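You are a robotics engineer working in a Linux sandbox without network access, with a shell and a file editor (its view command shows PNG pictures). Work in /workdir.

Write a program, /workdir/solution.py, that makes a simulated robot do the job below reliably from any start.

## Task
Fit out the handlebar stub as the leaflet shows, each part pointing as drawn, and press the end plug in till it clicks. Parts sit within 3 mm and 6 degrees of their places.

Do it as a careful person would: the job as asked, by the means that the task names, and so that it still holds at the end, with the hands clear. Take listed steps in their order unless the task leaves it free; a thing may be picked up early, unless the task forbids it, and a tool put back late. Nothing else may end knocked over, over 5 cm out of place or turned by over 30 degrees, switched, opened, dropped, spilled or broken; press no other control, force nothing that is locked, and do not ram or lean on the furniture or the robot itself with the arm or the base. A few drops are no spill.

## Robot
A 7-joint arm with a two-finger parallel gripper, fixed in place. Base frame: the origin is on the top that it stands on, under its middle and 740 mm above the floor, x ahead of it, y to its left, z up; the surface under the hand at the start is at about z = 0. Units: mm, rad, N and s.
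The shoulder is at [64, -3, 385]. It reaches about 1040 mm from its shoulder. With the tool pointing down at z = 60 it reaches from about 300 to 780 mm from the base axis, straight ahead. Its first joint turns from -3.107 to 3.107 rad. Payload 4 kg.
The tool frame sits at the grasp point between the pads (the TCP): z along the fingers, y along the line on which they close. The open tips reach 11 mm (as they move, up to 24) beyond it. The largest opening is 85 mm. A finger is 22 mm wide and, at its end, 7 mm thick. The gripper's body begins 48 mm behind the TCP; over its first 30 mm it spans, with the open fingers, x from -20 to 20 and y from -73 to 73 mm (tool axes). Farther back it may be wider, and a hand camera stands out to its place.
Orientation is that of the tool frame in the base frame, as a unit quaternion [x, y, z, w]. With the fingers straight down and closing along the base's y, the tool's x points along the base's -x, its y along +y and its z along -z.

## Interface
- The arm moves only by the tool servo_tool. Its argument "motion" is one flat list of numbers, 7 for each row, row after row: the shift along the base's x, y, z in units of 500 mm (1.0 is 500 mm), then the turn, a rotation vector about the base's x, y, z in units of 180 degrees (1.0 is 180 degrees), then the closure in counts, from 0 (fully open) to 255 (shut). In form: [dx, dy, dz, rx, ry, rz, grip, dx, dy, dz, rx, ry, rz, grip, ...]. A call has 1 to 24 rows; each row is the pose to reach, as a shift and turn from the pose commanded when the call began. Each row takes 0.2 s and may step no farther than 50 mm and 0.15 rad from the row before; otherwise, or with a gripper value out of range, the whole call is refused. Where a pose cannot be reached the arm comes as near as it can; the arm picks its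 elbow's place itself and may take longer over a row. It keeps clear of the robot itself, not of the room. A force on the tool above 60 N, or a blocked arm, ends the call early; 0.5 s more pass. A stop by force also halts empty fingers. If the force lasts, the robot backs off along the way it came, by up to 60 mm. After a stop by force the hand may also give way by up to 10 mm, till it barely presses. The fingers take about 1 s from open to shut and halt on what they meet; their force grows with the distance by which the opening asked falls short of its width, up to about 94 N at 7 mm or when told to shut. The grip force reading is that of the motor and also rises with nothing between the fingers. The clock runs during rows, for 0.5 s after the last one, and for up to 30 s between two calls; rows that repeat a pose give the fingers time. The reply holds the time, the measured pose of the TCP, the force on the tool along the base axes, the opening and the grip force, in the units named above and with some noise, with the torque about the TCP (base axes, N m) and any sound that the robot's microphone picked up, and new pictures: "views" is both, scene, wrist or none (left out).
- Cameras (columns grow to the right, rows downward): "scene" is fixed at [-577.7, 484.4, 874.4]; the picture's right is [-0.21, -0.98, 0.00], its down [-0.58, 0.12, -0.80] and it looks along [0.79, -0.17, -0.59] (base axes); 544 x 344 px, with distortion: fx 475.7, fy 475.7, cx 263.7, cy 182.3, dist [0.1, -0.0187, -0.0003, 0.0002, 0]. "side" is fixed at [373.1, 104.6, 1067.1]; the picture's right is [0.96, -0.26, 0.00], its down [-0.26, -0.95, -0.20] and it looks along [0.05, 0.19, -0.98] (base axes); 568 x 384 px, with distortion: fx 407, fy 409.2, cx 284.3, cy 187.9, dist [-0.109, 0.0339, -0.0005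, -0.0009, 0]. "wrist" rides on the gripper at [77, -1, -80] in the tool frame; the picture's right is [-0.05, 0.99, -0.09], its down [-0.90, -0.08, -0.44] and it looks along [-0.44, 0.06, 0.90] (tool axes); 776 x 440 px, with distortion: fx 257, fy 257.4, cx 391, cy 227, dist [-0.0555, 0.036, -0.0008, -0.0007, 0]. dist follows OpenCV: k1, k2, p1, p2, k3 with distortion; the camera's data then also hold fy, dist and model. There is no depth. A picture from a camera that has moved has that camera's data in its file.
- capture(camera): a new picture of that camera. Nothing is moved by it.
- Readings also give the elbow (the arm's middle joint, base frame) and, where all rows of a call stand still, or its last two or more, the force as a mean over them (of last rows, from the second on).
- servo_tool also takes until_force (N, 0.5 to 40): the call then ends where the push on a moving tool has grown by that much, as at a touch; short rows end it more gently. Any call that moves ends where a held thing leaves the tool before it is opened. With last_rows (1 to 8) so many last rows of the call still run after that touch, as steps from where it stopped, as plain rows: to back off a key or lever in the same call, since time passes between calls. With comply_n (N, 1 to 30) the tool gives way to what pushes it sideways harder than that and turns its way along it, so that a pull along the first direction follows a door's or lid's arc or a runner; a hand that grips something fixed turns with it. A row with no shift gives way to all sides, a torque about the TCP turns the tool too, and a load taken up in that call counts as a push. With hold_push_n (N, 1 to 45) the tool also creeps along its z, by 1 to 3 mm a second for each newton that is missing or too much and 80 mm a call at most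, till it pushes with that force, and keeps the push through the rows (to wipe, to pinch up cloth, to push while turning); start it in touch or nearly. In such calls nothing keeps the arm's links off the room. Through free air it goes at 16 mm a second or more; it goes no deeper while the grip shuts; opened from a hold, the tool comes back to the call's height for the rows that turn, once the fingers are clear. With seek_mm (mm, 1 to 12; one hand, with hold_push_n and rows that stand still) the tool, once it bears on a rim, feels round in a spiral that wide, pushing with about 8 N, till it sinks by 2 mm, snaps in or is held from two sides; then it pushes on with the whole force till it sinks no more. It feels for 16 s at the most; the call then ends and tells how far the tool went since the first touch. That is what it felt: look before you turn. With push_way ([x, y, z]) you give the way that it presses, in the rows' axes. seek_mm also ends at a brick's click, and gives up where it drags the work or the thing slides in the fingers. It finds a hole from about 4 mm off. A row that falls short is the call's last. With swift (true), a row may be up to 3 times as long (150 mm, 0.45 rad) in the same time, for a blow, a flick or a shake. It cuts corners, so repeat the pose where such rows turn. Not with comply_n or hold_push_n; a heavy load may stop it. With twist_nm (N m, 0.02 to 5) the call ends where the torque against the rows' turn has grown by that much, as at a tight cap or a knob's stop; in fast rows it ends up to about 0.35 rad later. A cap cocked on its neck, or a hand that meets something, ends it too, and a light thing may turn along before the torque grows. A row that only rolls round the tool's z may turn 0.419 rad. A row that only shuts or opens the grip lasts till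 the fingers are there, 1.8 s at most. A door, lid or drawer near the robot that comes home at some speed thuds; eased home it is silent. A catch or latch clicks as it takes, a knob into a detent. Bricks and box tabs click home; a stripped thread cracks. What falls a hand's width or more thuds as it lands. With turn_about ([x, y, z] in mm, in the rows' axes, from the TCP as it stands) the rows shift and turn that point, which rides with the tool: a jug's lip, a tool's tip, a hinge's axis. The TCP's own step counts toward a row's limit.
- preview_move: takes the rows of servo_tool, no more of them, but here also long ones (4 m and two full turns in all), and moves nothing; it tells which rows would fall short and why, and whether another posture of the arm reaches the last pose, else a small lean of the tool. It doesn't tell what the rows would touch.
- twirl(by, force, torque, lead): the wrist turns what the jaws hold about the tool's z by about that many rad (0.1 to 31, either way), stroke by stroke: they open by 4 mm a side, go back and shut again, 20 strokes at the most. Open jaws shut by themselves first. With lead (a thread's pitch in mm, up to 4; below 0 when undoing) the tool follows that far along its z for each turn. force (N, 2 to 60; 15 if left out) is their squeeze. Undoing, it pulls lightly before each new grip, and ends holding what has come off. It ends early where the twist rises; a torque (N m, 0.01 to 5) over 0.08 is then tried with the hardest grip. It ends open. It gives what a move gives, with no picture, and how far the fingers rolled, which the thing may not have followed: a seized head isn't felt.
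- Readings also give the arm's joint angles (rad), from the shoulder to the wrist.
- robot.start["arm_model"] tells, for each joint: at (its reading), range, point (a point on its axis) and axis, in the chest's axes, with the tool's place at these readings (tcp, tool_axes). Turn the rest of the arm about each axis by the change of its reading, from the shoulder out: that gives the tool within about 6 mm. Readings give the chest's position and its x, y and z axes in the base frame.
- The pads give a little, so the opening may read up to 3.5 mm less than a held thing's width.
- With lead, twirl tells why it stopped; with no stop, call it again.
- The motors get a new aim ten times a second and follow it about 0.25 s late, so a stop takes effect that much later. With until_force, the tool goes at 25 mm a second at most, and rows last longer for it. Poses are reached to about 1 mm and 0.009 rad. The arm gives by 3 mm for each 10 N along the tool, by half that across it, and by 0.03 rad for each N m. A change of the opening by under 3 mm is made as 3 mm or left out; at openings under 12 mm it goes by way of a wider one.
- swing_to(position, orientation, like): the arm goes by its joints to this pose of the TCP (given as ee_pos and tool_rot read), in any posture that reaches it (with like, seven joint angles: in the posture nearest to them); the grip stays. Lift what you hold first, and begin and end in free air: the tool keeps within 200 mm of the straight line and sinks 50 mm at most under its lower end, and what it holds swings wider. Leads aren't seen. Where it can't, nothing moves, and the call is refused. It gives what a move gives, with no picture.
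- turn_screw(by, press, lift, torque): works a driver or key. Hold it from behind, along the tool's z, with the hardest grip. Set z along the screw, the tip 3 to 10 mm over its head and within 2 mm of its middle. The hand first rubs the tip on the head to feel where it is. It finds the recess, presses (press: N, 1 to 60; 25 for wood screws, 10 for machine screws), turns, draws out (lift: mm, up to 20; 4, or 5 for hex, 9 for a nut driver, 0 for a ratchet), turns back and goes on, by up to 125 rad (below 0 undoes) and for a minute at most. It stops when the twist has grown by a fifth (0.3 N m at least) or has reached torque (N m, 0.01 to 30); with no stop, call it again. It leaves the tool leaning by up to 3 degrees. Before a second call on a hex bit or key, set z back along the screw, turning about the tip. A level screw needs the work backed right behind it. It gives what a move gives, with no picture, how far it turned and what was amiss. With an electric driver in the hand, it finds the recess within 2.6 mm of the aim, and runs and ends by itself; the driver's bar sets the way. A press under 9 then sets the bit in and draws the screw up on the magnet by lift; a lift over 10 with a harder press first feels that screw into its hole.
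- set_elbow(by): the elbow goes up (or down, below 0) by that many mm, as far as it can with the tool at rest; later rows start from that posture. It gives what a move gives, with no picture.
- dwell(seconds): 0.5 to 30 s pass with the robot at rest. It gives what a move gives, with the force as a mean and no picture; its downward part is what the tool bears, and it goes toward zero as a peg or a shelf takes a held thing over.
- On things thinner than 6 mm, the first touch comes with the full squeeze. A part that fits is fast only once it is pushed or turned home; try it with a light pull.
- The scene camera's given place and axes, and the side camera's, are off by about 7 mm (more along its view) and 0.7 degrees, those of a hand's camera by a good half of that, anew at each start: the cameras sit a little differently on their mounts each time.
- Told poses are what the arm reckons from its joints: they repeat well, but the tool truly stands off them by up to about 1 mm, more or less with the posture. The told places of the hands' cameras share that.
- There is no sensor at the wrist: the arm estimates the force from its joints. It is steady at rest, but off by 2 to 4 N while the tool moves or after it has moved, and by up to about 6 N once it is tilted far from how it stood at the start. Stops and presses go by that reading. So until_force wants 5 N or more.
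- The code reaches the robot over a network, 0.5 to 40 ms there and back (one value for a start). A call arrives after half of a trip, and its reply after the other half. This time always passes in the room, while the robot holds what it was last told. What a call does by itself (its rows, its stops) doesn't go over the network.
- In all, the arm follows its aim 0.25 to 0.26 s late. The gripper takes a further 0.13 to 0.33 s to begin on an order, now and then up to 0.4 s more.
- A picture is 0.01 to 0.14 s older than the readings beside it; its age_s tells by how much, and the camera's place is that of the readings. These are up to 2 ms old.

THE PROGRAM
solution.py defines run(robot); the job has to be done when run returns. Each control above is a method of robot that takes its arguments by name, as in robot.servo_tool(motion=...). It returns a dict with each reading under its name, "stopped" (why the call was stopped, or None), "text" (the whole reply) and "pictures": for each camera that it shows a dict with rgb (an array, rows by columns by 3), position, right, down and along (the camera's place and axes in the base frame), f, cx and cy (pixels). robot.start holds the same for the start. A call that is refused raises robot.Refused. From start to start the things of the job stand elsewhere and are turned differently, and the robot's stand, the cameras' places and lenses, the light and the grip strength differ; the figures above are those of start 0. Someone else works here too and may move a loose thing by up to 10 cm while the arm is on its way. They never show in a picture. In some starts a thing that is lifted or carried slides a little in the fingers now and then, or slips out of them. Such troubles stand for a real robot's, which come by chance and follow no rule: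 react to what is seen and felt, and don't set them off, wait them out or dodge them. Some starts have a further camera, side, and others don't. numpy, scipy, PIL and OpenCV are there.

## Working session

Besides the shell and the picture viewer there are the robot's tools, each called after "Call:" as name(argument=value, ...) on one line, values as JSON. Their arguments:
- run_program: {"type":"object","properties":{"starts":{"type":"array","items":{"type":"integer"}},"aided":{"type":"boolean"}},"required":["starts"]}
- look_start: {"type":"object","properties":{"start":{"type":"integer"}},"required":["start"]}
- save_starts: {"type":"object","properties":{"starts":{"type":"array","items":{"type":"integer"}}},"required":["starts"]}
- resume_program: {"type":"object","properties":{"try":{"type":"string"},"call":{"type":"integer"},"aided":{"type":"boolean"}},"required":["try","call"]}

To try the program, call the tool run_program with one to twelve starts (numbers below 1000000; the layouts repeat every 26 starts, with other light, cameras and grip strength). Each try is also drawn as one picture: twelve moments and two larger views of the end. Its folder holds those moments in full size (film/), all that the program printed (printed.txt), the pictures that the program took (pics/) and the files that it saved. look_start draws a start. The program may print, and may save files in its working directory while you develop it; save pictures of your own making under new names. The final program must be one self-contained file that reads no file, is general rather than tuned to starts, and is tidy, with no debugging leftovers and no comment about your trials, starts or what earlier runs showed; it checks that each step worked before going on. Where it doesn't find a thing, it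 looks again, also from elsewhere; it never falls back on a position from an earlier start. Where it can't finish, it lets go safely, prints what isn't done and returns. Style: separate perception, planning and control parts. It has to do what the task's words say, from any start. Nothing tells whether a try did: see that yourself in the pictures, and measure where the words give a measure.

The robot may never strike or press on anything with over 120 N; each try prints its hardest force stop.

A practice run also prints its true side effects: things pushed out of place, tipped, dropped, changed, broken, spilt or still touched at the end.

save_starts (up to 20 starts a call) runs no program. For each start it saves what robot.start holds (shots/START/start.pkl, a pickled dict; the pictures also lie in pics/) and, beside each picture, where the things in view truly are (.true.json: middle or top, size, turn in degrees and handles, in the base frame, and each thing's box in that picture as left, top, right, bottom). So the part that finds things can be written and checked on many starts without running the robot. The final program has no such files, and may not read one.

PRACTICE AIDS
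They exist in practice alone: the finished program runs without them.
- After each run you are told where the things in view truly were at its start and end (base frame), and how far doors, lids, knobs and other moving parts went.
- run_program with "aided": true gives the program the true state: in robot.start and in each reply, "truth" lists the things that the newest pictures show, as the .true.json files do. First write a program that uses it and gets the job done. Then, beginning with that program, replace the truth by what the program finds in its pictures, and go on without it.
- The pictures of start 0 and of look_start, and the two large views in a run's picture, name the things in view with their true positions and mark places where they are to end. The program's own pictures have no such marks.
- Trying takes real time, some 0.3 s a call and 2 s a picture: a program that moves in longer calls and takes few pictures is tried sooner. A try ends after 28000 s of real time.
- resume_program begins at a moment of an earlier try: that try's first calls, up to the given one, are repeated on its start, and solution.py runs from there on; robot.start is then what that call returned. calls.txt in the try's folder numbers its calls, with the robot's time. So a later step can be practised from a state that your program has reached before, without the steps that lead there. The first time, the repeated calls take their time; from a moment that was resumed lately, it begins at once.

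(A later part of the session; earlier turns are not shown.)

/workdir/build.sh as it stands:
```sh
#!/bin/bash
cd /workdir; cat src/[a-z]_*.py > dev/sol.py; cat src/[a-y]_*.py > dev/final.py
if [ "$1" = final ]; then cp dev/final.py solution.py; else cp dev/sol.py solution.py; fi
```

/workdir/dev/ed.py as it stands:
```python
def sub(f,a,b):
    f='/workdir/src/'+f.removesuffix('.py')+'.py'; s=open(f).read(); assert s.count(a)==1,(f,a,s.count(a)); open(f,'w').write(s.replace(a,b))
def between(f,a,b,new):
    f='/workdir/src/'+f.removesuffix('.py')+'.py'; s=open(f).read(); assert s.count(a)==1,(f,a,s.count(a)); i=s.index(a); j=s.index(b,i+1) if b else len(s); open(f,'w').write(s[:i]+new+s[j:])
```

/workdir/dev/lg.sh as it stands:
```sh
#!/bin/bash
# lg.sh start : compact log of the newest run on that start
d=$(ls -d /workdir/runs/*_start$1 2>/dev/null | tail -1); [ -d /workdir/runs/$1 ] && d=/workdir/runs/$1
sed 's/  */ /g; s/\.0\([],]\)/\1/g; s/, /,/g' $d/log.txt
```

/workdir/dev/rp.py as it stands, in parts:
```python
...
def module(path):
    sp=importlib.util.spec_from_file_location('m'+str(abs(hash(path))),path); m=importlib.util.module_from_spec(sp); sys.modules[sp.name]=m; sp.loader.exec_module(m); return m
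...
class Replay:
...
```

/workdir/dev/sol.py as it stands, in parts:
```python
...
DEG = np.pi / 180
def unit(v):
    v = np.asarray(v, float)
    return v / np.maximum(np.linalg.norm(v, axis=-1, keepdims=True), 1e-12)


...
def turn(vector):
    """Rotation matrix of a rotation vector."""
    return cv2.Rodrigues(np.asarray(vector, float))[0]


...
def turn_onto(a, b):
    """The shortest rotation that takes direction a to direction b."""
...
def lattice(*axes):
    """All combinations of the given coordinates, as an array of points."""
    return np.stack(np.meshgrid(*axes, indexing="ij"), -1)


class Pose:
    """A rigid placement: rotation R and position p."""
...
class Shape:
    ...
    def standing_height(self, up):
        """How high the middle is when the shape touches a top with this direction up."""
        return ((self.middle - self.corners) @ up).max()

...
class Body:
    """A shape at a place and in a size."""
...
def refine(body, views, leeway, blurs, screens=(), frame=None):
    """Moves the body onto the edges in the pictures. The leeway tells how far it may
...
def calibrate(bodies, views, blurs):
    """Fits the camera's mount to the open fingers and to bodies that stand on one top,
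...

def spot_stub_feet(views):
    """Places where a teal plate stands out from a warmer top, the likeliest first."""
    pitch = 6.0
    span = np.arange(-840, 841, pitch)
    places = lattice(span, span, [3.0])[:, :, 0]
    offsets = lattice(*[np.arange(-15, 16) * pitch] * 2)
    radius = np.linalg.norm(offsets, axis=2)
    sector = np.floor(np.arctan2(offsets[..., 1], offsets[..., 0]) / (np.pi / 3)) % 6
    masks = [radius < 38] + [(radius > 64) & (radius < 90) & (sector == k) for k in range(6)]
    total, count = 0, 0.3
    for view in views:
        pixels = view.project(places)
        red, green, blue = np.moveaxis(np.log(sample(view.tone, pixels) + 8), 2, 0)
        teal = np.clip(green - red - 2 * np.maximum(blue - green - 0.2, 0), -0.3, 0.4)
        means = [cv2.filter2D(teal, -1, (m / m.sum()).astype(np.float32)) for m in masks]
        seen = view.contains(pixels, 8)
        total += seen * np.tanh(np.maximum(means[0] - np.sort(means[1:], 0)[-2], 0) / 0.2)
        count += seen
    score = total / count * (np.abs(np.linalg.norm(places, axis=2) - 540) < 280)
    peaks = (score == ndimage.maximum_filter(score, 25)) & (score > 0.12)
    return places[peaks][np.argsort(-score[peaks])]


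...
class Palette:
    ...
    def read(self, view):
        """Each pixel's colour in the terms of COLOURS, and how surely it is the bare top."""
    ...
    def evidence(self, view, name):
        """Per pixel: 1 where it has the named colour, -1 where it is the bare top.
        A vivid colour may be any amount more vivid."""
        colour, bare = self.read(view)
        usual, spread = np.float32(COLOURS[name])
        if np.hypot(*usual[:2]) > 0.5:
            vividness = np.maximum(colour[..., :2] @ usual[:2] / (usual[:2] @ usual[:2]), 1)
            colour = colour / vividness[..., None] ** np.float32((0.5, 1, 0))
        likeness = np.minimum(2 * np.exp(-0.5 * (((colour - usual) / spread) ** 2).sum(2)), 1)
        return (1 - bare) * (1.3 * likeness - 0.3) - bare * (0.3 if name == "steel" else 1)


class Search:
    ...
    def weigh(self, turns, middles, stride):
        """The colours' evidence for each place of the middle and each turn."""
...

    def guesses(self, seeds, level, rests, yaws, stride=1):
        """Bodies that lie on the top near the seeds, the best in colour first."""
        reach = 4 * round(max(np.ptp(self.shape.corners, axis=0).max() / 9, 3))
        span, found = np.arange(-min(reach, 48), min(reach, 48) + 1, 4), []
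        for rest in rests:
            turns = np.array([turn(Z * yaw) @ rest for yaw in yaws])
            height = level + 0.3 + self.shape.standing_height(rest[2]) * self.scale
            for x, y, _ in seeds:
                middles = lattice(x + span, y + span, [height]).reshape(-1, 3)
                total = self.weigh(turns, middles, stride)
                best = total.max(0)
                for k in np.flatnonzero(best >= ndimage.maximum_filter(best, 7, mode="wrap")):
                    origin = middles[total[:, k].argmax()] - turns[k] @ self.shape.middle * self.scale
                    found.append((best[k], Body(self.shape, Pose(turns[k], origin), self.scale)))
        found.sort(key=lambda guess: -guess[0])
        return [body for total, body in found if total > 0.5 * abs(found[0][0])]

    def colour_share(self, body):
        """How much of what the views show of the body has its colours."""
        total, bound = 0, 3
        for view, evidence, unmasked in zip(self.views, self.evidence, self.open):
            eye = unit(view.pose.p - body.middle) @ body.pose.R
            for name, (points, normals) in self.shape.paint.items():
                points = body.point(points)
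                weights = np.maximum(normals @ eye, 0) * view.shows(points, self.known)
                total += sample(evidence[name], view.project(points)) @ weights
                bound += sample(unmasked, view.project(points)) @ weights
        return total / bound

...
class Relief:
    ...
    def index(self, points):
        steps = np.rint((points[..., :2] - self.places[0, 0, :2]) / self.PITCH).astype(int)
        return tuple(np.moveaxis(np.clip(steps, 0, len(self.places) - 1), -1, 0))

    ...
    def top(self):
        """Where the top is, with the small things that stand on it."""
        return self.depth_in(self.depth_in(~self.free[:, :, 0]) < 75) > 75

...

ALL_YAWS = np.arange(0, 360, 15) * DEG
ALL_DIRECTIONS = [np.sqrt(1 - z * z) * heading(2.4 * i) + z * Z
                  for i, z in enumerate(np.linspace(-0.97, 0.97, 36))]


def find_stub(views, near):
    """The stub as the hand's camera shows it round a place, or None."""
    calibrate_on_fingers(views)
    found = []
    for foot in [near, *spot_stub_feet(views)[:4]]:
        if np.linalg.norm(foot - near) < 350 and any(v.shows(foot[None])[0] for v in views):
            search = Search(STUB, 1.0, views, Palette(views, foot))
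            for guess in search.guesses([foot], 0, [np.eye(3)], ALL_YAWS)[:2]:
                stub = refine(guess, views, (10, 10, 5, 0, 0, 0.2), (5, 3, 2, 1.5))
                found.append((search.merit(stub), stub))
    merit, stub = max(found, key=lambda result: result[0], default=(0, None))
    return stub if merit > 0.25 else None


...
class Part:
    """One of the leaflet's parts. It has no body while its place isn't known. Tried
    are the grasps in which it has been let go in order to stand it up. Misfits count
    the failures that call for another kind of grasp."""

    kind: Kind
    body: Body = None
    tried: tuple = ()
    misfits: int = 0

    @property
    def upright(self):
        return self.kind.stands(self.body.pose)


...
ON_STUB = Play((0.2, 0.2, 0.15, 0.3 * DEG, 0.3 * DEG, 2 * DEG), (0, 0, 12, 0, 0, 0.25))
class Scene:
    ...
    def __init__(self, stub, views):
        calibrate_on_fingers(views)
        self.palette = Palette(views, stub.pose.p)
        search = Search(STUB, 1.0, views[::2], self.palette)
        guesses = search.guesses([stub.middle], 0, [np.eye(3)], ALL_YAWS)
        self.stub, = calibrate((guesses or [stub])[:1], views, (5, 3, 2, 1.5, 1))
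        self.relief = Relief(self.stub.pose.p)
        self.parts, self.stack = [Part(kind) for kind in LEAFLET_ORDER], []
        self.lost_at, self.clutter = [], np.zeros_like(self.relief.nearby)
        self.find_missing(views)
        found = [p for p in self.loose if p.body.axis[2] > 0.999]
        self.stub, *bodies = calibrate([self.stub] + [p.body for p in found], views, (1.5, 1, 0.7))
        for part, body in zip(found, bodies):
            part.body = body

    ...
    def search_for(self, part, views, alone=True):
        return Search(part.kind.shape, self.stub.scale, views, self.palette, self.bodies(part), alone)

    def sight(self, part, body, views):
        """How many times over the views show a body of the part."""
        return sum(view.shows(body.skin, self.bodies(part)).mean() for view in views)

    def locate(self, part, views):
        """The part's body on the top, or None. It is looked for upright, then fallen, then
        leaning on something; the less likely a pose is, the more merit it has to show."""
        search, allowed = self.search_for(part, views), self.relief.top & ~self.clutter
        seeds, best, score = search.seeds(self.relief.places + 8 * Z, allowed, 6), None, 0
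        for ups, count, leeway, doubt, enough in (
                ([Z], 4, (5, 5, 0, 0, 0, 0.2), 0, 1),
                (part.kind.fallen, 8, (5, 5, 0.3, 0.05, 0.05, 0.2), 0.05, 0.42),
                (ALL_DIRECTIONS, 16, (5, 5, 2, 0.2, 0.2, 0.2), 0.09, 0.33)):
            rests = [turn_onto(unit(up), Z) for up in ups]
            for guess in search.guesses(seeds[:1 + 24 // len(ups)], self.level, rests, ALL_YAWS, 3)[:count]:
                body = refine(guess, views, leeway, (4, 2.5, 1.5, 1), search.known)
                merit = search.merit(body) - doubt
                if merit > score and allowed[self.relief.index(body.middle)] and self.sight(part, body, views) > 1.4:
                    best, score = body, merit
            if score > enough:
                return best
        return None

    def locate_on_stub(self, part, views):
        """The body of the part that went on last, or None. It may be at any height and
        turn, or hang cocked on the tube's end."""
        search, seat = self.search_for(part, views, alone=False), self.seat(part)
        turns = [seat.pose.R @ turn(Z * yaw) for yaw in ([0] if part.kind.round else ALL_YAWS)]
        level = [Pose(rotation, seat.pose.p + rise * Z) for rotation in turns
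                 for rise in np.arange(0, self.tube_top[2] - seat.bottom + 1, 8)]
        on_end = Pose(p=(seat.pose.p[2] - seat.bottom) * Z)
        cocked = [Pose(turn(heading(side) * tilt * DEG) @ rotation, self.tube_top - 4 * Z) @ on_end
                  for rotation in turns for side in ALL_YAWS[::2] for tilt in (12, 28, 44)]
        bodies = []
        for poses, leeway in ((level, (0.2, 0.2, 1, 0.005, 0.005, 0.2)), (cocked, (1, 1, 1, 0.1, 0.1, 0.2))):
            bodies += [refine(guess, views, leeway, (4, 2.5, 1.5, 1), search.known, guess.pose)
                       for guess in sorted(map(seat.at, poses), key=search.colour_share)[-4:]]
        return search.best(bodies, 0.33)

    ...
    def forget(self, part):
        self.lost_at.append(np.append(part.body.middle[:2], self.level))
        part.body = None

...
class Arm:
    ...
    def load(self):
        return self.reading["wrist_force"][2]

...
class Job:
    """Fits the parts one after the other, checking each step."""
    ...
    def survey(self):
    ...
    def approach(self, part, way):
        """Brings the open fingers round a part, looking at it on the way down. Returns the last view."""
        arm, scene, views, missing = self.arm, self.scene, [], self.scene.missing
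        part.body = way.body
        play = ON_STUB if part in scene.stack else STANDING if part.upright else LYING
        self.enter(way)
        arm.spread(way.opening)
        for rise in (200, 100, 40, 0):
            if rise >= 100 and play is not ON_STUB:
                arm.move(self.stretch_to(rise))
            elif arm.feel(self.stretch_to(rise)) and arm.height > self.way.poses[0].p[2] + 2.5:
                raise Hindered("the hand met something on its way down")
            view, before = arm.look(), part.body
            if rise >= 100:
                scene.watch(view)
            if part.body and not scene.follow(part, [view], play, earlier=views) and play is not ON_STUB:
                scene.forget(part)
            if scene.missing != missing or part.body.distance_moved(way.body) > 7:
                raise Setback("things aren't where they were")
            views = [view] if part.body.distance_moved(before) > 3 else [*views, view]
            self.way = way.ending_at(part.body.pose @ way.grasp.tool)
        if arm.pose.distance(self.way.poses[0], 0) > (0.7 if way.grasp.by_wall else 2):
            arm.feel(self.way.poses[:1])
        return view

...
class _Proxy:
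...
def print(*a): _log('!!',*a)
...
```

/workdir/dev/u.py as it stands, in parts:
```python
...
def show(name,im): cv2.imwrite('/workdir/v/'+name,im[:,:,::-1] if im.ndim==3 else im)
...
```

```bash
cd /workdir; for s in 29 18 26; do echo == $s; dev/lg.sh $s | awk '/PLAN/{f=1} f' | grep -E "!!|PLAN|rim|pushed|stub| 18 |snap|STRAI" | cut -c1-170; done
```

```text
== 29
PLAN end plug stub [((0,0,4),10,0,0) open 48 n2 c0.23 at [466,347,9] tilt 0] [((0,0,4),10,0,0) open 39 n2 c0.20 at [453,263,218] tilt 0] 1.6s
 rim 253.4 end [456.9,263.8,242.4]
 #48 114s servo 17r [0,0,-13] 18 -> [456.4,264.1,249.1] F [-4,-0,10] w 29.7 39.4 
 #49 116s servo 9r [0.5,-0.3,-4.7] 18 -> [456.4,263.6,244.6] F [-4,-1,12] w 29.7 39.7 
 follow pushed end plug d [0.1,-0,0.1] rot [-0,0,0] sup 0.53>0.54 | err [-0.3,-0.4,-0.7] yaw 0.0 tilt 0/0
!! ON w29.7/40/F12/c[-0.2,0.6,-8.2]/t0 False
!! next
 rim 253.4 end [454.5,259.9,242.5]
 #60 134s servo 17r [0,0,-13] 18 -> [453.8,260.5,249.2] F [-1,1,9] w 29.7 39.9 
 #61 136s servo 9r [0.7,-0.6,-4.8] 18 -> [454.3,260.9,244.3] F [-4,2,10] w 29.7 39.7 
 follow pushed end plug d [0,0,0] rot [0,0,-0] sup 0.43>0.43 | err [0.2,0.2,-1.1] yaw 0.0 tilt 0/0
!! ON w29.7/40/F10/c[-0.2,0.6,-8.2]/t0 False
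!! the arm didn't reach a pose
 rim 253.4 end [454.6,260,242.5]
 #72 151s servo 17r [0,0,-13] 18 -> [454.3,260.8,249.4] F [-3,1,9] w 29.7 39.9 
 #73 153s servo 8r [0.3,-0.8,-5] 18 -> [454.2,260.7,244.7] F [-5,1,10] w 29.7 39.9 
 follow pushed end plug d [0,0,0] rot [0,0,-0] sup 0.40>0.41 | err [0,0.1,-0.7] yaw 0.0 tilt 0/1
!! ON w29.7/40/F10/c[-0.2,0.6,-8.2]/t1 False
 follow stub end plug d [0,-0.1,6.4] rot [0.1,0,0] sup 0.20>0.76 off 6.4 0.0 merit 0.72 | err [0.2,-0.7,-0.4] yaw 0.0 tilt 0/1
 #101 219s servo 8r [0,0,0] 45 -> [457,265.9,248.4] F [-6,-4,46] w 0.0 30.4 snap 
 follow stub end plug d [-0,0.1,-5.9] rot [-0,-0,-0] sup 0.24>0.75 off 0.5 -0.0 merit 0.75 | err [0.2,-0.6,-1.3] yaw 0.0 tilt 0/0
== 18
PLAN end plug DRAG [[6,6,9] w27 lean 25 open 45 n2 c0.00 at [224,470,3] tilt 0] [[6,6,9] w27 lean 25 open 45 n2 c0.00 at [276,440,3] tilt 0] 4.9s
!! things aren't where they were
PLAN end plug stub [((0,0,4),5,0,0) open 45 n2 c0.10 at [295,66,3] tilt 0] [((0,0,4),5,0,0) open 36 n2 c0.20 at [458,247,193] tilt 0] 0.1s
 rim 225.7 end [460.2,247.5,216.2]
 #77 178s servo 17r [0,0,-13] 18 -> [459.9,247.9,217.9] F [-2,-0,4] w 27.2 35.4 
 follow pushed end plug d [-0,0,-0] rot [-0,0,0] sup 0.47>0.48 | err [-1.2,-0.2,-1.2] yaw 0.0 tilt 0/0
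!! ON w27.2/36/F4/c[0.9,0.7,-6.6]/t0 False
!! next
 rim 225.5 end [460.4,247.6,216]
 #86 191s servo 17r [0,0,-13] 18 -> [460.1,247.9,217.9] F [-2,-0,4] w 26.8 35.4 
 follow pushed end plug d [-0,0,-0] rot [-0,0,0] sup 0.46>0.46 | err [-1.2,-0.3,-1] yaw 0.0 tilt 0/0
!! ON w26.8/35/F4/c[0.9,0.7,-6.6]/t0 False
!! the arm didn't reach a pose
 rim 225.4 end [460.5,247.6,215.9]
 #100 208s servo 17r [0,0,-13] 18 -> [459.9,247.7,218.2] F [-2,0,4] w 26.8 35.5 
 follow pushed end plug d [0,-0,0] rot [0,0,-0] sup 0.47>0.48 | err [-1.3,-0.5,-0.8] yaw 0.0 tilt 0/0
!! ON w26.8/36/F4/c[0.9,0.7,-6.6]/t0 False
 follow stub end plug d [0.2,0,6] rot [-0,0.1,0] sup 0.20>0.72 off 6.0 -0.0 merit 0.66 | err [-0.7,-0.7,-1.1] yaw 0.0 tilt 0/0
 #123 266s servo 19r [0,0,-18] 8 -> [458.6,247.2,222.7] F [-2,1,2] w 0.0 27.7 snap touch 
 follow stub end plug d [0,0.1,-4.9] rot [-0,-0,0] sup 0.27>0.72 off 1.0 -0.0 merit 0.68 | err [-0.7,-0.6,-1] yaw 0.0 tilt 0/0
== 26
PLAN end plug stub [((0,0,4),0,0,0) open 45 n2 c0.00 at [382,394,12] tilt 0] [((0,0,4),0,0,0) open 36 n2 c0.20 at [371,320,198] tilt 0] 0.4s
 rim 230.1 end [371.2,320.1,220.9]
 #48 111s servo 17r [0,0,-13] 18 -> [370.7,320.2,223.8] F [-0,-2,9] w 26.5 36.8 
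 #49 112s servo 6r [0.5,-0.1,-2.7] 18 -> [371.1,320.1,223.2] F [-0,-2,12] w 26.5 36.8 
 follow pushed end plug d [0,0,0] rot [-0,0,0] sup 0.55>0.55 | err [-0.3,0.2,-1.6] yaw 0.0 tilt 1/1
!! ON w26.5/37/F12/c[-0.1,-0.2,-5.4]/t1 False
!! next
 rim 230.1 end [371.1,320.1,220.9]
 #59 131s servo 17r [0,0,-13] 18 -> [371.4,320.1,223.7] F [-1,-1,9] w 26.5 37.1 
 follow pushed end plug d [-0.1,0,-0.1] rot [-0,-0,-0] sup 0.49>0.50 | err [0.4,0.5,-2] yaw 0.0 tilt 0/0
!! ON w26.5/37/F9/c[-0.1,-0.2,-4.4]/t0 False
!! the arm didn't reach a pose
!! it slid in the fingers
 rim 230.9 end [371.5,321.8,221.7]
 #76 153s servo 17r [0,0,-13] 18 -> [371.8,322.9,225.8] F [-0,1,11] w 26.5 36.5 
 #77 155s servo 7r [-0.3,-1.1,-3.9] 18 -> [371.7,322.9,223.2] F [1,4,12] w 26.5 36.6 
 follow pushed end plug d [0.1,-0,0] rot [0,0,0] sup 0.59>0.60 | err [0.3,0.6,-2.4] yaw 0.0 tilt 0/1
!! ON w26.5/36/F12/c[-0.1,0.8,-5.4]/t1 False
 follow stub end plug d [-0,0.2,7.1] rot [-0.1,-0,-0] sup 0.24>0.73 off 7.1 -0.0 merit 0.65 | err [0.1,-0.6,-0.8] yaw 0.0 tilt 0/1
 #106 226s servo 8r [0,0,0] 45 -> [371.1,320.3,227.7] F [-6,-8,45] w 0.0 28.2 snap 
 follow stub end plug d [0.1,-0,-5.7] rot [0,0,-0] sup 0.36>0.74 off 1.4 -0.0 merit 0.76 | err [0.1,0.3,-0.6] yaw 0.0 tilt 0/0
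```

```bash
cd /workdir; dev/lg.sh 18 | grep -E "locate end|PLAN|PIC|follow|forget|!!" | sed -n '10,34p' | cut -c1-170; cat dev/pics.py
```

```text
 #24 41s servo 1r [0,0,0] -> [459.5,232.5,281.4] F [1,-2,0] w 85.2 0.0 PIC 
 #26 44s servo 1r [0,0,0] -> [383,106.7,326.1] F [-1,-0,-0] w 85.2 0.0 PIC 
 locate end plug [221.3,469.7,2.1] yaw -90.0 up [0,-0,1] 0.38 3.7s | err [-74.7,402.7,-3] yaw 0.0 tilt 0/0
PLAN end plug DRAG [[6,6,9] w27 lean 25 open 45 n2 c0.00 at [224,470,3] tilt 0] [[6,6,9] w27 lean 25 open 45 n2 c0.00 at [276,440,3] tilt 0] 4.9s
 #31 82s servo 1r [0,0,0] -> [233.4,459.5,225.1] F [0,1,-1] w 45.2 0.0 PIC 
 follow top end plug LOST d [0,0,0] rot [0,0,0] sup 0.20>0.20 | err [-72.4,402.5,-1.6] yaw 0.0 tilt 0/0
 forget end plug
!! things aren't where they were
 #39 102s servo 1r [0,0,0] -> [298,242.2,334.4] F [-0,1,-0] w 85.2 0.0 PIC 
 #41 105s servo 1r [0,0,0] -> [444.5,254.1,289.3] F [-1,2,-0] w 85.2 0.0 PIC 
 #43 108s servo 1r [0,0,0] -> [374.1,383.4,334.5] F [-0,0,1] w 85.2 0.0 PIC 
 #45 113s servo 1r [0,0,0] -> [533.9,388.3,334.1] F [-0,-0,0] w 85.2 0.0 PIC 
 #47 115s servo 1r [0,0,0] -> [470.8,254.9,289.5] F [0,-1,0] w 85.2 0.0 PIC 
 #49 118s servo 1r [0,0,0] -> [617.5,252.5,334.4] F [-2,-1,0] w 85.2 0.1 PIC 
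 #51 122s servo 1r [0,0,0] -> [542.4,111.2,334.6] F [-1,-1,0] w 85.2 0.1 PIC 
 #53 126s servo 1r [0,0,0] -> [458.3,232.4,289.2] F [0,-1,-0] w 85.2 0.0 PIC 
 #55 129s servo 1r [0,0,0] -> [382.6,106.4,334.5] F [-2,0,0] w 85.2 0.1 PIC 
 locate end plug [295.3,66.3,3.3] yaw 15.0 up [0,-0,1] 0.47 1.8s | err [-0.7,-0.7,-1.7] yaw 0.0 tilt 0/0
PLAN end plug stub [((0,0,4),5,0,0) open 45 n2 c0.10 at [295,66,3] tilt 0] [((0,0,4),5,0,0) open 36 n2 c0.20 at [458,247,193] tilt 0] 0.1s
 #61 145s servo 1r [0,0,0] -> [297.2,66.7,226.7] F [0,-0,1] w 45.2 0.1 PIC 
 follow top end plug d [0.1,0.6,-0] rot [0,0,-0] sup 0.69>0.74 | err [-0.7,-0,-1.7] yaw 0.0 tilt 0/0
 #63 148s servo 1r [0,0,0] -> [296.8,67.2,126.9] F [-1,-0,0] w 45.2 0.1 PIC 
 follow top end plug d [0.3,0.1,-0] rot [0,0,-0] sup 0.71>0.72 | err [-0.4,0.1,-1.8] yaw 0.0 tilt 0/0
 #65 152s servo 1r [0,0,0] -> [297.4,67.3,66.5] F [-1,2,1] w 45.2 0.1 PIC 
 follow top end plug d [-0.1,0,-0] rot [-0,0,-0] sup 0.67>0.69 | err [-0.5,0.1,-1.8] yaw 0.0 tilt 0/0
"""pics.py run n1 n2 ... : montage of the wrist pictures of these calls (cropped unless FULL)"""
from rp import *
import os
rec=[r for r in pickle.load(open(rundir(sys.argv[1])+'/rec.pkl','rb')) if not isinstance(r[2],str)]
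ims=[]
for n in map(int,sys.argv[2:]):
    while 'wrist' not in rec[n][2]['pictures']: n-=1
    im=full(rec[n][2])['pictures']['wrist']['rgb']; im=(255*(im/255.)**float(os.environ.get('G',0.6))).astype(np.uint8)
    im=cv2.resize(im,(582,330)) if os.environ.get('FULL') else cv2.resize(im[130:390,270:530],(440,440),interpolation=cv2.INTER_CUBIC)
    cv2.putText(im,str(n),(4,16),0,0.6,(255,255,0),2); ims.append(im)
show('a.jpg',mont(ims,3 if os.environ.get('FULL') else min(4,len(ims))))
```

```bash
cd /workdir/dev; FULL=1 G=0.9 python pics.py 18 31 26 24 39 43 55; cat t43.py
```

```text
from rp import *
import sys
r,name,x,y=sys.argv[1],sys.argv[2],float(sys.argv[3]),float(sys.argv[4])
d=rundir(r); M=module('/workdir/dev/sol.py'); rec=pickle.load(open(d+'/rec.pkl','rb'))
orig=M.Scene.locate
def f(self,part,views):
    b=orig(self,part,views)
    if name in part.kind.name:
        s=self.search_for(part,views); al=self.relief.top&~self.clutter
        seeds=s.seeds(self.relief.places+8*M.Z,al,6); print('seeds',seeds.round(),al[self.relief.index(np.array([x,y,0]))])
        for g in s.guesses([(x,y,0)],self.level,[np.eye(3)],M.ALL_YAWS,3)[:4]:
            bb=M.refine(g,views,(5,5,0,0,0,.2),(4,2.5,1.5,1),s.known); print(M._b(g),M._b(bb),s.colour_share(bb),M.support(bb,views,s.known))
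        ims=[]
        for v,e,o in zip(views,s.evidence,s.open):
            c=v.project(np.array([x,y,15.])).astype(int)
            cut=lambda a:cv2.resize(cv2.getRectSubPix(a,(60,60),tuple(map(float,c))),(150,150),interpolation=cv2.INTER_NEAREST)
            g=lambda a:np.repeat(np.uint8(np.clip(128+127*a,0,255))[...,None],3,2)
            ims.append(np.vstack([cut(v.rgb)]+[cut(g(a)) for a in [*e.values(),o]]))
        show('a.jpg',np.hstack(ims)); raise End
    return b
M.Scene.locate=f
vi=M.View.__init__
def init(s,p,*a,**k): vi(s,p,*a,**k); s.rgb=np.ascontiguousarray(p['rgb'])
M.View.__init__=init
job=M.Job(M._Proxy(Replay(rec,330)))
try: job.run()
except End: pass
```

View /workdir/v/a.jpg

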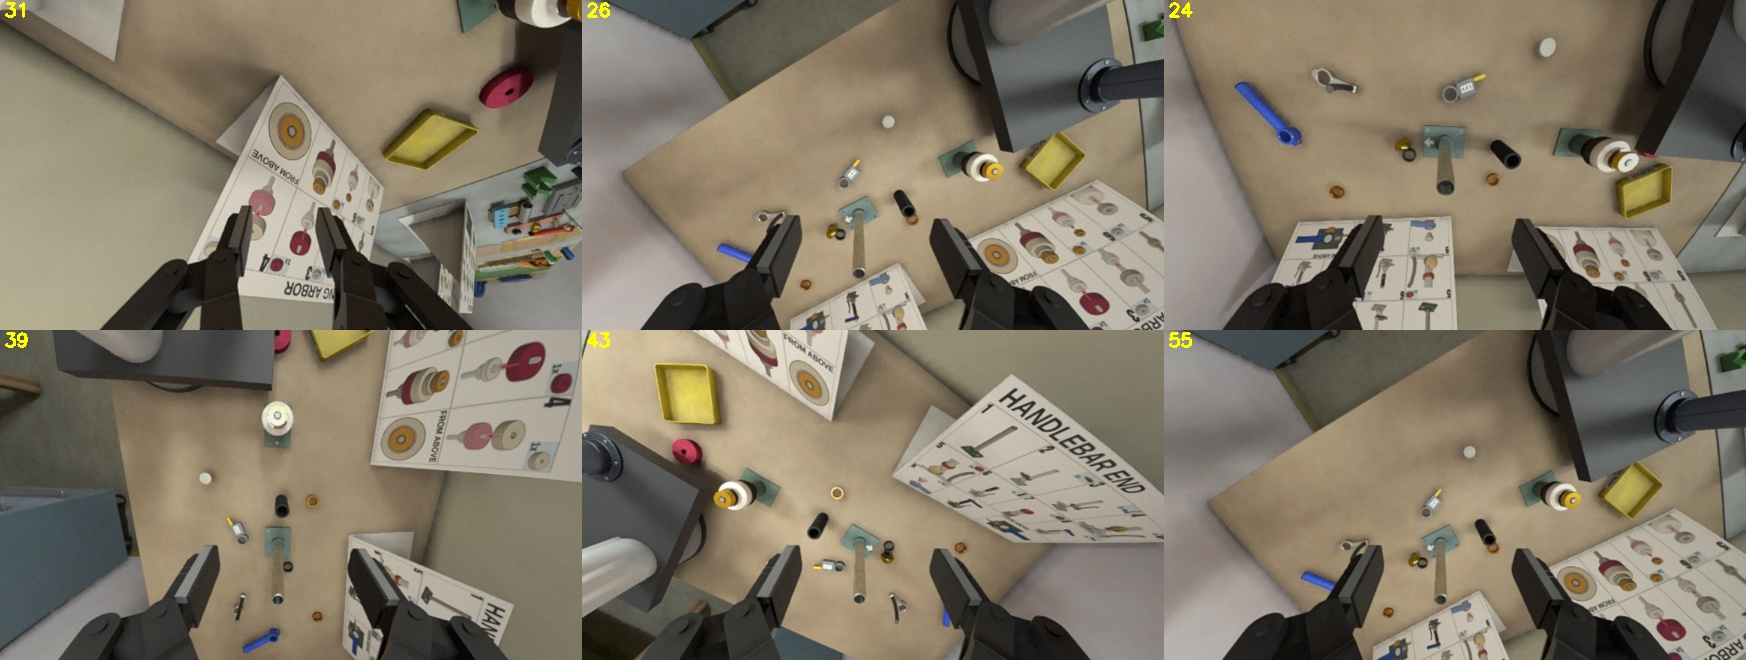

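```bash
cd /workdir/dev; python t43.py 18 plug 296 67; grep "locate end plug" ../runs/050_start18/log.txt | cut -c1-150
```

```text
seeds [[212. 469.  -4.]
 [140. 463.  -4.]
 [ 50. 463.  -4.]
 [290.  61.  -4.]
 [230. 541.  -4.]] True
[292.0, 63.0, 2.1] yaw 15.0 up [0.0, 0.0, 1.0] [294.9, 66.0, 2.1] yaw 15.0 up [-0.0, -0.0, 1.0] 0.3202787898504404 0.657790995704689
    locate end plug [295.0, 65.9, 2.2] yaw 0.0 up [0.0, -0.0, 1.0] 0.44 1.9s  | err [-1.0, -1.1, -2.8] yaw 0.0 tilt 0/0
```

View /workdir/v/a.jpg

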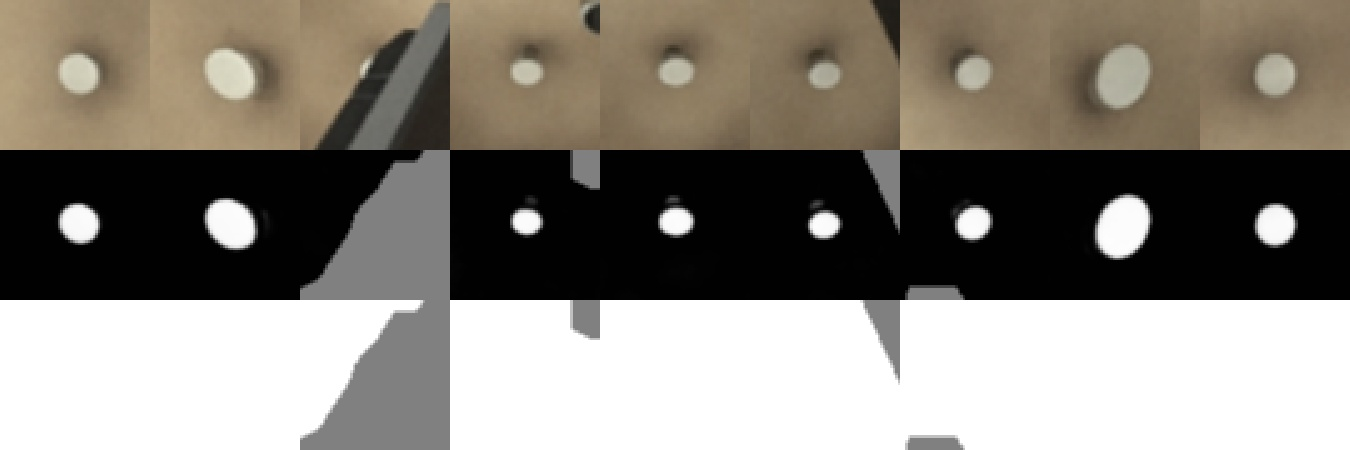

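```bash
cd /workdir/dev; for f in t44.py t45.py t42.py; do echo "--- $f"; head -30 $f | cut -c1-220; done; ls ../runs | wc -l; du -sh ../runs; df -h /workdir | tail -1
```

```text
--- t44.py
"""colour samples of every painted face over all saved starts"""
from rp import *
import json
M=module('/workdir/dev/final.py'); out=[]
for d in sorted(glob.glob('/workdir/shots/*'),key=lambda d:int(d.split('/')[-1])):
    st=pickle.load(open(d+'/start.pkl','rb')); T=json.load(open(d+'/pics/000_wrist.true.json'))['things']
    tool=M.Pose(M.Rotation.from_quat(st['tool_rot']).as_matrix(),st['ee_pos'])
    v=M.View(st['pictures']['wrist'],M.Mount(),M.hand_in_sight(tool,85.2)); M.calibrate_on_fingers([v])
    spots=M.spot_stub_feet([M.View(p,M.Mount()) for p in st['pictures'].values()])
    if not len(spots): print(d,'no spot'); continue
    try: pal=M.Palette([v],spots[0])
    except Exception as e: print(d,e); continue
    col,bare=pal.read(v)
    for t in T:
        k=[k for k in M.LEAFLET_ORDER if t['name'].endswith(k.name)]
        if not k or t['tilt']>3: continue
        k=k[0]; b=M.Body(k.shape,M.Pose(M.turn(M.Z*t['yaw']*M.DEG)),max(t['size'])/(np.ptp(k.shape.corners,axis=0).max()+.5))
        own=(k.shape.corners.min(0)+k.shape.corners.max(0))/2
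        b=b.at(b.pose.shifted(t['centre']-b.point(own)))
        if v.shows(b.skin).mean()<0.95: continue
        b=M.refine(b,[v],(3,3,0,0,0,0),(2.5,1.5,1))
        eye=M.unit(v.pose.p-b.middle)@b.pose.R
        for name,(P,N) in k.shape.paint.items():
            P=b.point(P); w=np.maximum(N@eye,0)*v.shows(P); px=v.project(P[w>0])
            if len(px): out.append((int(d.split('/')[-1]),k.name,name,M.sample(col,px),M.sample(bare,px),w[w>0],pal.white,pal.top))
pickle.dump(out,open('/tmp/col.pkl','wb'))
--- t45.py
from rp import *
M=module('/workdir/dev/final.py'); D=pickle.load(open('/tmp/col.pkl','rb'))
def ev(name,c,bare,new):
    u,s=np.float32(M.COLOURS[name]); c=c.copy()
    if new and np.hypot(*u[:2])>0.5:
        k=np.clip(c[...,:2]@u[:2]/(u[:2]@u[:2]),1,None); c[...,1]/=k; c[...,0]/=k**new
    l=np.minimum(2*np.exp(-0.5*(((c-u)/s)**2).sum(-1)),1)
    return (1-bare)*(1.3*l-0.3)-bare*(0.3 if name=='steel' else 1)
for key in sorted({d[1:3] for d in D}):
    R=[d for d in D if d[1:3]==key]
    med=np.array([np.median(d[3][d[5]>0.5] if (d[5]>.5).any() else d[3],0) for d in R])
    print(key,len(R),'pct',*[np.percentile(med[:,i],[0,5,50,95,100]).round(2) for i in range(3)])
    for new in (0,0.5):
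        sh=np.array([ev(key[1],d[3],d[4],new)@d[5]/d[5].sum() for d in R]); o=np.argsort(sh)
        if not new or key[1] in('brass','yellow','orange','blue'): print('      ',new,'med',np.median(sh).round(2),' '.join(f'{R[i][0]}:{sh[i]:.2f}' for i in o[:6]))
--- t42.py
from rp import *
from dataclasses import replace
M,job=replay(26,250)
arm=job.arm; part=job.hold.part
g=job.hold.source.grasp
view=M.View(arm.reading["pictures"]["wrist"], arm.mount, M.hand_in_sight(arm.pose, arm.opening))
pickle.dump(0,open('/tmp/x','wb'))
b0=part.body.at(arm.pose@g.tool.inverse()); others=job.scene.bodies(part)
print(g.width,arm.opening,[t for t in arm.reading['truth'] if 'grip' in t['name']][0]['centre'],b0.middle)
for share in (1,0.96,0.93,0.9,0.87,0.84):
    print(share,[round(M.support(replace(b0,shape=part.kind.shape.flattened(g.tool.R[:,1],share),pose=b0.pose.shifted(dz*M.Z)),[view],others),2) for dz in (1,0,-1,-2)])
im=arm.reading["pictures"]["wrist"]['rgb'].copy()
k=5; c=view.project(b0.point(90*M.Z)).astype(int); x0,y0=c[0]-80,c[1]-70
im=cv2.resize(im[y0:y0+140,x0:x0+160],None,fx=k,fy=k,interpolation=cv2.INTER_CUBIC); im=(255*(im/255.)**0.5).astype(np.uint8)
a=np.linspace(0,6.28,60)
for r in (15.5,11.45):
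  for p in view.project(b0.point(np.c_[r*np.cos(a),r*np.sin(a),95.6+0*a])): cv2.circle(im,tuple(((p-(x0,y0)+.5)*k).astype(int)),1,(255,0,0),-1)
cv2.imwrite('/workdir/v/a.jpg',im[...,::-1])
163
14G	../runs
/dev/vda        252G   16G   66G  20% /
```

```bash
cd /workdir; python - <<'E'
import sys; sys.path.insert(0,'/workdir/dev')
from ed import *
sub('d_find','''        A vivid colour may be any amount more vivid."""''','''        A vivid colour may be any amount more vivid; steel and white may mirror the top."""''')
sub('d_find','(0.3 if name == "steel" else 1)','(0.3 if name in ("steel", "white") else 1)')
sub('f_scene','ALL_YAWS = np.arange(0, 360, 15) * DEG\n','')
sub('d_find','def spot_stub_feet','ALL_YAWS = np.arange(0, 360, 15) * DEG\n\n\ndef spot_stub_feet')
between('d_find','    def guesses(','    def colour_share','''    def weighed_bodies(self, seed, level, rests, stride):
        """Bodies that lie on the top near a seed, each after its colours' evidence."""
        reach = 4 * round(np.clip(np.ptp(self.shape.corners, axis=0).max() / 9, 3, 12))
        span, found = np.arange(-reach, reach + 1, 4), []
        for rest in rests:
            turns = np.array([turn(Z * yaw) @ rest for yaw in ALL_YAWS])
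            height = level + 0.3 + self.shape.standing_height(rest[2]) * self.scale
            middles = lattice(seed[0] + span, seed[1] + span, [height]).reshape(-1, 3)
            total = self.weigh(turns, middles, stride)
            best = total.max(0)
            for k in np.flatnonzero(best >= ndimage.maximum_filter(best, 7, mode="wrap")):
                origin = middles[total[:, k].argmax()] - turns[k] @ self.shape.middle * self.scale
                found.append((best[k], Body(self.shape, Pose(turns[k], origin), self.scale)))
        return sorted(found, key=lambda guess: -guess[0])

    def guesses(self, seeds, level, rests, count, stride=1):
        """Up to so many bodies on the top near each seed, where the colours speak for them."""
        found = [guess for seed in seeds for guess in self.weighed_bodies(seed, level, rests, stride)[:count]]
        most = max((total for total, _ in found), default=0)
        return [body for total, body in found if total > 0.45 * abs(most)]

''')
sub('f_scene','search.guesses([foot], 0, [np.eye(3)], ALL_YAWS)[:2]','search.guesses([foot], 0, [np.eye(3)], 2)')
sub('f_scene','''search.guesses([stub.middle], 0, [np.eye(3)], ALL_YAWS)
        self.stub, = calibrate((guesses or [stub])[:1],''','''search.guesses([stub.middle], 0, [np.eye(3)], 1)
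        self.stub, = calibrate(guesses or [stub],''')
between('f_scene','    def locate(self','    def locate_on_stub','''    def locate(self, part, views):
        """The part's body on the top, or None. It is looked for upright, then fallen, then
        leaning on something; the less likely a pose is, the more merit it has to show."""
        search, allowed = self.search_for(part, views), self.relief.top & ~self.clutter
        seeds, best, score = search.seeds(self.relief.places + 8 * Z, allowed, 6), None, 0
        for ups, count, leeway, doubt, enough in (
                ([Z], 1 if part.kind.round else 4, (5, 5, 0, 0, 0, 0.2), 0, 1),
                (part.kind.fallen, 7, (5, 5, 0.3, 0.05, 0.05, 0.2), 0.05, 0.42),
                (ALL_DIRECTIONS, 16, (5, 5, 2, 0.2, 0.2, 0.2), 0.09, 0.33)):
            rests = [turn_onto(unit(up), Z) for up in ups]
            for guess in search.guesses(seeds[:1 + 24 // len(ups)], self.level, rests, count, 3):
                body = refine(guess, views, leeway, (4, 2.5, 1.5, 1), search.known)
                misses = sum(np.linalg.norm(body.middle - place) < 25 for place in part.missed_at)
                merit = search.merit(body) - doubt - 0.06 * misses
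                if (merit > score and allowed[self.relief.index(body.middle)]
                        and self.sight(part, body, views) > 1.4):
                    best, score = body, merit
            if score > enough:
                return best
        return None

''')
sub('f_scene','''    the failures that call for another kind of grasp."""''','''    the failures that call for another kind of grasp. It was missed at the places where
    the hand has gone for it in vain."""''')
sub('f_scene','''    misfits: int = 0
''','''    misfits: int = 0
    missed_at: tuple = ()
''')
sub('p_job','''and play is not ON_STUB:
                scene.forget(part)''','''and play is not ON_STUB:
                part.missed_at += (part.body.middle,)
                scene.forget(part)''')
E
./build.sh
cat > dev/t51.py <<'E'
"""survey replay with the new code on recorded runs"""
from rp import *
import time
seen={}
for d in sorted(glob.glob('/workdir/runs/0[3-9]*')):
    if glob.glob(d+'/rec.pkl') and 'SURVEY = ((150, 160, 345), (120, 15, 300)' in open(d+'/solution.py').read() and glob.glob(d+'/log.txt') and '| err' in open(d+'/log.txt').read(): seen[int(d.split('start')[1])]=d
k,n=map(int,sys.argv[1:3])
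for s,d in sorted(seen.items())[k::n]:
    M=module('/workdir/dev/sol.py'); rec=pickle.load(open(d+'/rec.pkl','rb'))[:60]
    job=M.Job(M._Proxy(Replay(rec,60))); t=time.time()
    try: job.survey()
    except (End,AssertionError) as e: print(s,'ended',e); continue
    out=[]
    for l in M._LOG:
        if l.strip().startswith('locate'):
            import re
            m=re.search(r'locate (?:\w+ )?(\w+) (None|.*up \[.*?, .*?, (.*?)\] (\S+) .*err (\[.*\]) yaw (\S+))',l)
            if not m: out.append('?'); continue
            bad=m[2]=='None' or np.abs(eval(m[5])).max()>4.5 or abs(float(m[6]))>6
            out.append(f"{m[1]} {m[4]}"+(' BAD '+str(m[5]) if bad else ''))
    print(s,*out,f'{time.time()-t:.0f}s',flush=True)
E
cd dev; (OMP_NUM_THREADS=1 timeout 570 python t51.py 0 2 > /tmp/a.txt 2>&1 &) ; OMP_NUM_THREADS=1 timeout 570 python t51.py 1 2 > /tmp/b.txt 2>&1; sleep 5; cat /tmp/a.txt /tmp/b.txt
```

```text
0 end 0.67 ring 0.71 ring 0.71 grip 0.69 shifter 0.57 bell 0.49 plug 0.72 lever 0.5 29s
9 end 0.69 ring 0.79 ring 0.68 grip 0.69 shifter 0.55 bell 0.52 plug 0.75 lever 0.56 25s
11 end 0.71 ring 0.78 ring 0.75 grip 0.84 shifter 0.59 bell 0.64 plug 0.78 lever 0.67 25s
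13 end 0.69 ring 0.83 ring 0.79 grip 0.8 shifter 0.6 bell 0.67 plug 0.73 lever 0.57 23s
17 end 0.68 ring 0.57 ring 0.56 grip 0.76 shifter 0.52 bell 0.46 plug 0.75 lever 0.51 28s
19 end 0.69 ring 0.72 ring 0.72 grip 0.76 shifter 0.6 bell 0.63 plug 0.76 lever 0.52 26s
22 end 0.64 ring 0.76 ring 0.59 grip 0.7 shifter 0.51 BAD [-0.1, -5.5, -3.0] bell 0.53 plug 0.66 lever 0.44 BAD [2.1, -5.2, -2.3] 31s
24 end 0.68 ring 0.74 ring 0.73 grip 0.72 shifter 0.59 BAD [1.2, 4.8, -0.6] bell 0.54 plug 0.83 lever 0.62 27s
26 end 0.69 BAD [2.9, -0.5, -5.2] ring 0.79 BAD [2.6, -1.6, -5.9] ring 0.78 BAD [3.3, 0.5, -5.9] grip 0.74 shifter 0.55 BAD [4.0, -1.8, -6.0] bell 0.59 BAD [-1.6, 1.7, -5.7] plug 0.73 BAD [0.3, 0.5, -5.8] lever 0.58 BAD [-1.2, 2.4, -4.9] 25s
28 end 0.7 ring 0.83 ring 0.8 grip 0.82 shifter 0.64 bell 0.65 plug 0.7 lever 0.55 28s
30 end 0.7 ring 0.8 ring 0.57 grip 0.75 shifter 0.56 bell 0.5 plug 0.63 lever 0.47 27s
35 end 0.64 ring 0.78 ring 0.65 grip 0.73 shifter 0.58 bell 0.6 plug 0.7 lever 0.57 26s
8 end 0.67 ring 0.79 ring 0.77 grip 0.81 shifter 0.64 bell 0.6 plug 0.75 lever 0.6 25s
10 end 0.76 ring 0.77 ring 0.74 grip 0.78 shifter 0.56 bell 0.56 plug 0.46 lever 0.43 23s
12 end 0.63 ring 0.8 ring 0.76 grip 0.8 shifter 0.58 bell 0.6 plug 0.65 lever 0.67 32s
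14 end 0.67 ring 0.64 ring 0.58 grip 0.72 shifter 0.54 bell 0.45 plug 0.74 lever 0.57 26s
18 end 0.76 ring 0.76 ring 0.52 grip 0.79 shifter 0.6 bell 0.6 plug 0.59 lever 0.41 50s
20 end 0.66 ring 0.69 ring 0.57 grip 0.76 shifter 0.5 BAD [5.1, 3.1, -3.1] bell 0.59 plug 0.61 lever 0.58 27s
23 end 0.75 ring 0.7 ring 0.62 grip 0.84 shifter 0.61 bell 0.61 plug 0.72 lever 0.67 29s
25 end 0.71 ring 0.69 ring 0.65 grip 0.68 shifter 0.56 bell 0.48 plug 0.8 lever 0.57 24s
27 end 0.69 ring 0.74 ring 0.66 grip 0.76 shifter 0.57 BAD [-4.7, 2.0, -3.5] bell 0.57 plug 0.79 lever 0.43 31s
29 end 0.7 ring 0.8 ring 0.77 grip 0.8 shifter 0.59 BAD [-0.6, -5.3, -2.6] bell 0.66 plug 0.66 lever 0.63 26s
31 end 0.74 ring 0.85 ring 0.84 grip 0.78 shifter 0.5 bell 0.58 plug 0.67 lever 0.58 25s
```

Call:
run_program(starts=[29,30,32,33], aided=true)

```text
start 29: the program ran to its end; ended at 1871 s after 752 calls; force stops 0; side effects: none; picture: runs/057_start29/film.png
truly, at the start (base frame, mm): gear shifter middle [772.0, 362.0, 2.0], turned -46.0 degrees; brake lever middle [410.0, 378.0, 51.0], turned -71.0 degrees; brass bell middle [584.0, 287.0, 16.0], turned 109.0 degrees; lock ring middle [408.0, 149.0, 0.0], turned -72.0 degrees; rubber grip middle [323.0, 273.0, 46.0], turned -124.0 degrees; lock ring middle [545.0, 207.0, 0.0], turned 40.0 degrees; blue bar end middle [623.0, 56.0, 7.0], turned 157.0 degrees; end plug middle [467.0, 348.0, 7.0], turned 11.0 degrees; felt wheel middle [164.0, 243.0, 81.0], turned 2.0 degrees; worn wheel middle [164.0, 243.0, 62.0], turned 2.0 degrees
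truly, at the end (base frame, mm): gear shifter middle [423.0, 261.0, 26.0], turned 5.0 degrees; brake lever middle [476.0, 264.0, 90.0], turned 1.0 degrees; brass bell middle [454.0, 250.0, 72.0], turned 1.0 degrees; lock ring middle [454.0, 264.0, 69.0], turned -126.0 degrees; rubber grip middle [454.0, 264.0, 126.0], turned -133.0 degrees; lock ring middle [454.0, 264.0, 183.0], turned 47.0 degrees; blue bar end middle [502.0, 265.0, 200.0], turned 1.0 degrees; end plug middle [453.0, 264.0, 213.0], turned -123.0 degrees; brass thumb nut middle [164.0, 243.0, 108.0], turned 2.0 degrees; clamping flange middle [164.0, 243.0, 95.0], turned 2.0 degrees; felt wheel middle [164.0, 243.0, 81.0], turned 2.0 degrees; worn wheel middle [164.0, 243.0, 62.0], turned 2.0 degrees; handlebar leaflet middle [570.0, 555.0, 125.0], turned 4.0 degrees

start 30: the program ran to its end; ended at 1280 s after 506 calls; force stops 0; side effects: none; picture: runs/057_start30/film.png
truly, at the start (base frame, mm): gear shifter middle [551.0, 324.0, 5.0], turned -109.0 degrees; brake lever middle [385.0, 304.0, 51.0], turned 75.0 degrees; brass bell middle [603.0, 76.0, 18.0], turned -151.0 degrees; lock ring middle [300.0, 197.0, 3.0], turned -68.0 degrees; rubber grip middle [667.0, 415.0, 46.0], turned -143.0 degrees; lock ring middle [670.0, 258.0, 3.0], turned 176.0 degrees; blue bar end middle [478.0, 155.0, 10.0], turned -24.0 degrees; end plug middle [326.0, 260.0, 10.0], turned -102.0 degrees
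truly, at the end (base frame, mm): gear shifter middle [430.0, 276.0, 27.0], turned 5.0 degrees; brake lever middle [479.0, 279.0, 87.0], turned 3.0 degrees; brass bell middle [459.0, 265.0, 70.0], turned 4.0 degrees; lock ring middle [459.0, 278.0, 174.0], turned -158.0 degrees; rubber grip middle [458.0, 278.0, 121.0], turned -170.0 degrees; lock ring middle [458.0, 278.0, 68.0], turned 34.0 degrees; blue bar end middle [504.0, 282.0, 191.0], turned 4.0 degrees; end plug middle [459.0, 278.0, 202.0], turned -53.0 degrees; brass thumb nut middle [170.0, 249.0, 116.0], turned 4.0 degrees; clamping flange middle [170.0, 249.0, 102.0], turned 4.0 degrees; felt wheel middle [170.0, 249.0, 87.0], turned 4.0 degrees; worn wheel middle [170.0, 249.0, 68.0], turned 4.0 degrees; handlebar leaflet middle [574.0, 596.0, 122.0], turned 3.0 degrees

start 32: the program ran to its end; ended at 1051 s after 421 calls; force stops 0; side effects: none; picture: runs/057_start32/film.png
truly, at the start (base frame, mm): gear shifter middle [532.0, 50.0, 1.0], turned 152.0 degrees; brake lever middle [584.0, 221.0, 49.0], turned 125.0 degrees; brass bell middle [705.0, 276.0, 14.0], turned 172.0 degrees; lock ring middle [409.0, 306.0, -1.0], turned 77.0 degrees; rubber grip middle [427.0, 55.0, 44.0], turned -7.0 degrees; lock ring middle [708.0, 29.0, -1.0], turned -52.0 degrees; blue bar end middle [863.0, 153.0, 6.0], turned 51.0 degrees; end plug middle [376.0, 241.0, 6.0], turned 113.0 degrees; brass thumb nut middle [174.0, 209.0, 111.0], turned -6.0 degrees; handlebar leaflet middle [621.0, 478.0, 117.0], turned -6.0 degrees; clamping flange middle [174.0, 209.0, 97.0], turned -6.0 degrees; felt wheel middle [174.0, 209.0, 83.0], turned -6.0 degrees; worn wheel middle [174.0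, 209.0, 64.0], turned -6.0 degrees
truly, at the end (base frame, mm): gear shifter middle [434.0, 192.0, 24.0], turned -6.0 degrees; brake lever middle [485.0, 187.0, 88.0], turned -5.0 degrees; brass bell middle [461.0, 175.0, 70.0], turned -12.0 degrees; lock ring middle [463.0, 189.0, 179.0], turned 90.0 degrees; rubber grip middle [463.0, 189.0, 123.0], turned 149.0 degrees; lock ring middle [463.0, 189.0, 67.0], turned -172.0 degrees; blue bar end middle [512.0, 183.0, 197.0], turned -6.0 degrees; end plug middle [464.0, 189.0, 209.0], turned 17.0 degrees; brass thumb nut middle [174.0, 209.0, 111.0], turned -6.0 degrees; clamping flange middle [174.0, 209.0, 97.0], turned -6.0 degrees; felt wheel middle [174.0, 209.0, 83.0], turned -6.0 degrees; worn wheel middle [174.0, 209.0, 64.0], turned -6.0 degrees; handlebar leaflet middle [621.0, 478.0, 117.0], turned -6.0 degrees

start 33: the program ran to its end; ended at 1230 s after 495 calls; force stops 0; side effects: none; picture: runs/057_start33/film.png
truly, at the start (base frame, mm): gear shifter middle [101.0, -415.0, 2.0], turned 57.0 degrees; brake lever middle [398.0, -314.0, 49.0], turned -99.0 degrees; brass bell middle [120.0, -337.0, 15.0], turned -96.0 degrees; lock ring middle [367.0, -481.0, 0.0], turned 93.0 degrees; rubber grip middle [167.0, -220.0, 44.0], turned 162.0 degrees; lock ring middle [93.0, -519.0, 0.0], turned -139.0 degrees; blue bar end middle [375.0, -93.0, 7.0], turned 77.0 degrees; end plug middle [333.0, -299.0, 7.0], turned -70.0 degrees; brass thumb nut middle [231.0, -4.0, 99.0], turned -83.0 degrees; clamping flange middle [231.0, -4.0, 87.0], turned -83.0 degrees; felt wheel middle [231.0, -4.0, 74.0], turned -83.0 degrees; worn wheel middle [231.0, -4.0, 57.0],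 turned -83.0 degrees; arbor shaft middle [231.0, -4.0, 54.0], turned -83.0 degrees; handlebar leaflet middle [599.0, -382.0, 122.0], turned -83.0 degrees; arbor leaflet middle [533.0, 154.0, 122.0], turned -83.0 degrees
truly, at the end (base frame, mm): gear shifter middle [273.0, -261.0, 25.0], turned -84.0 degrees; brake lever middle [278.0, -312.0, 86.0], turned -85.0 degrees; brass bell middle [263.0, -292.0, 69.0], turned -83.0 degrees; lock ring middle [276.0, -290.0, 66.0], turned -97.0 degrees; rubber grip middle [276.0, -290.0, 121.0], turned -40.0 degrees; lock ring middle [276.0, -290.0, 175.0], turned 21.0 degrees; blue bar end middle [280.0, -337.0, 192.0], turned -85.0 degrees; end plug middle [276.0, -290.0, 204.0], turned -138.0 degrees; brass thumb nut middle [231.0, -4.0, 99.0], turned -83.0 degrees; clamping flange middle [231.0, -4.0, 87.0], turned -83.0 degrees; felt wheel middle [231.0, -4.0, 74.0], turned -83.0 degrees; worn wheel middle [231.0, -4.0, 57.0], turned -83.0 degrees; handlebar leaflet middle [599.0, -382.0, 122.0], turned -83.0 degrees
```

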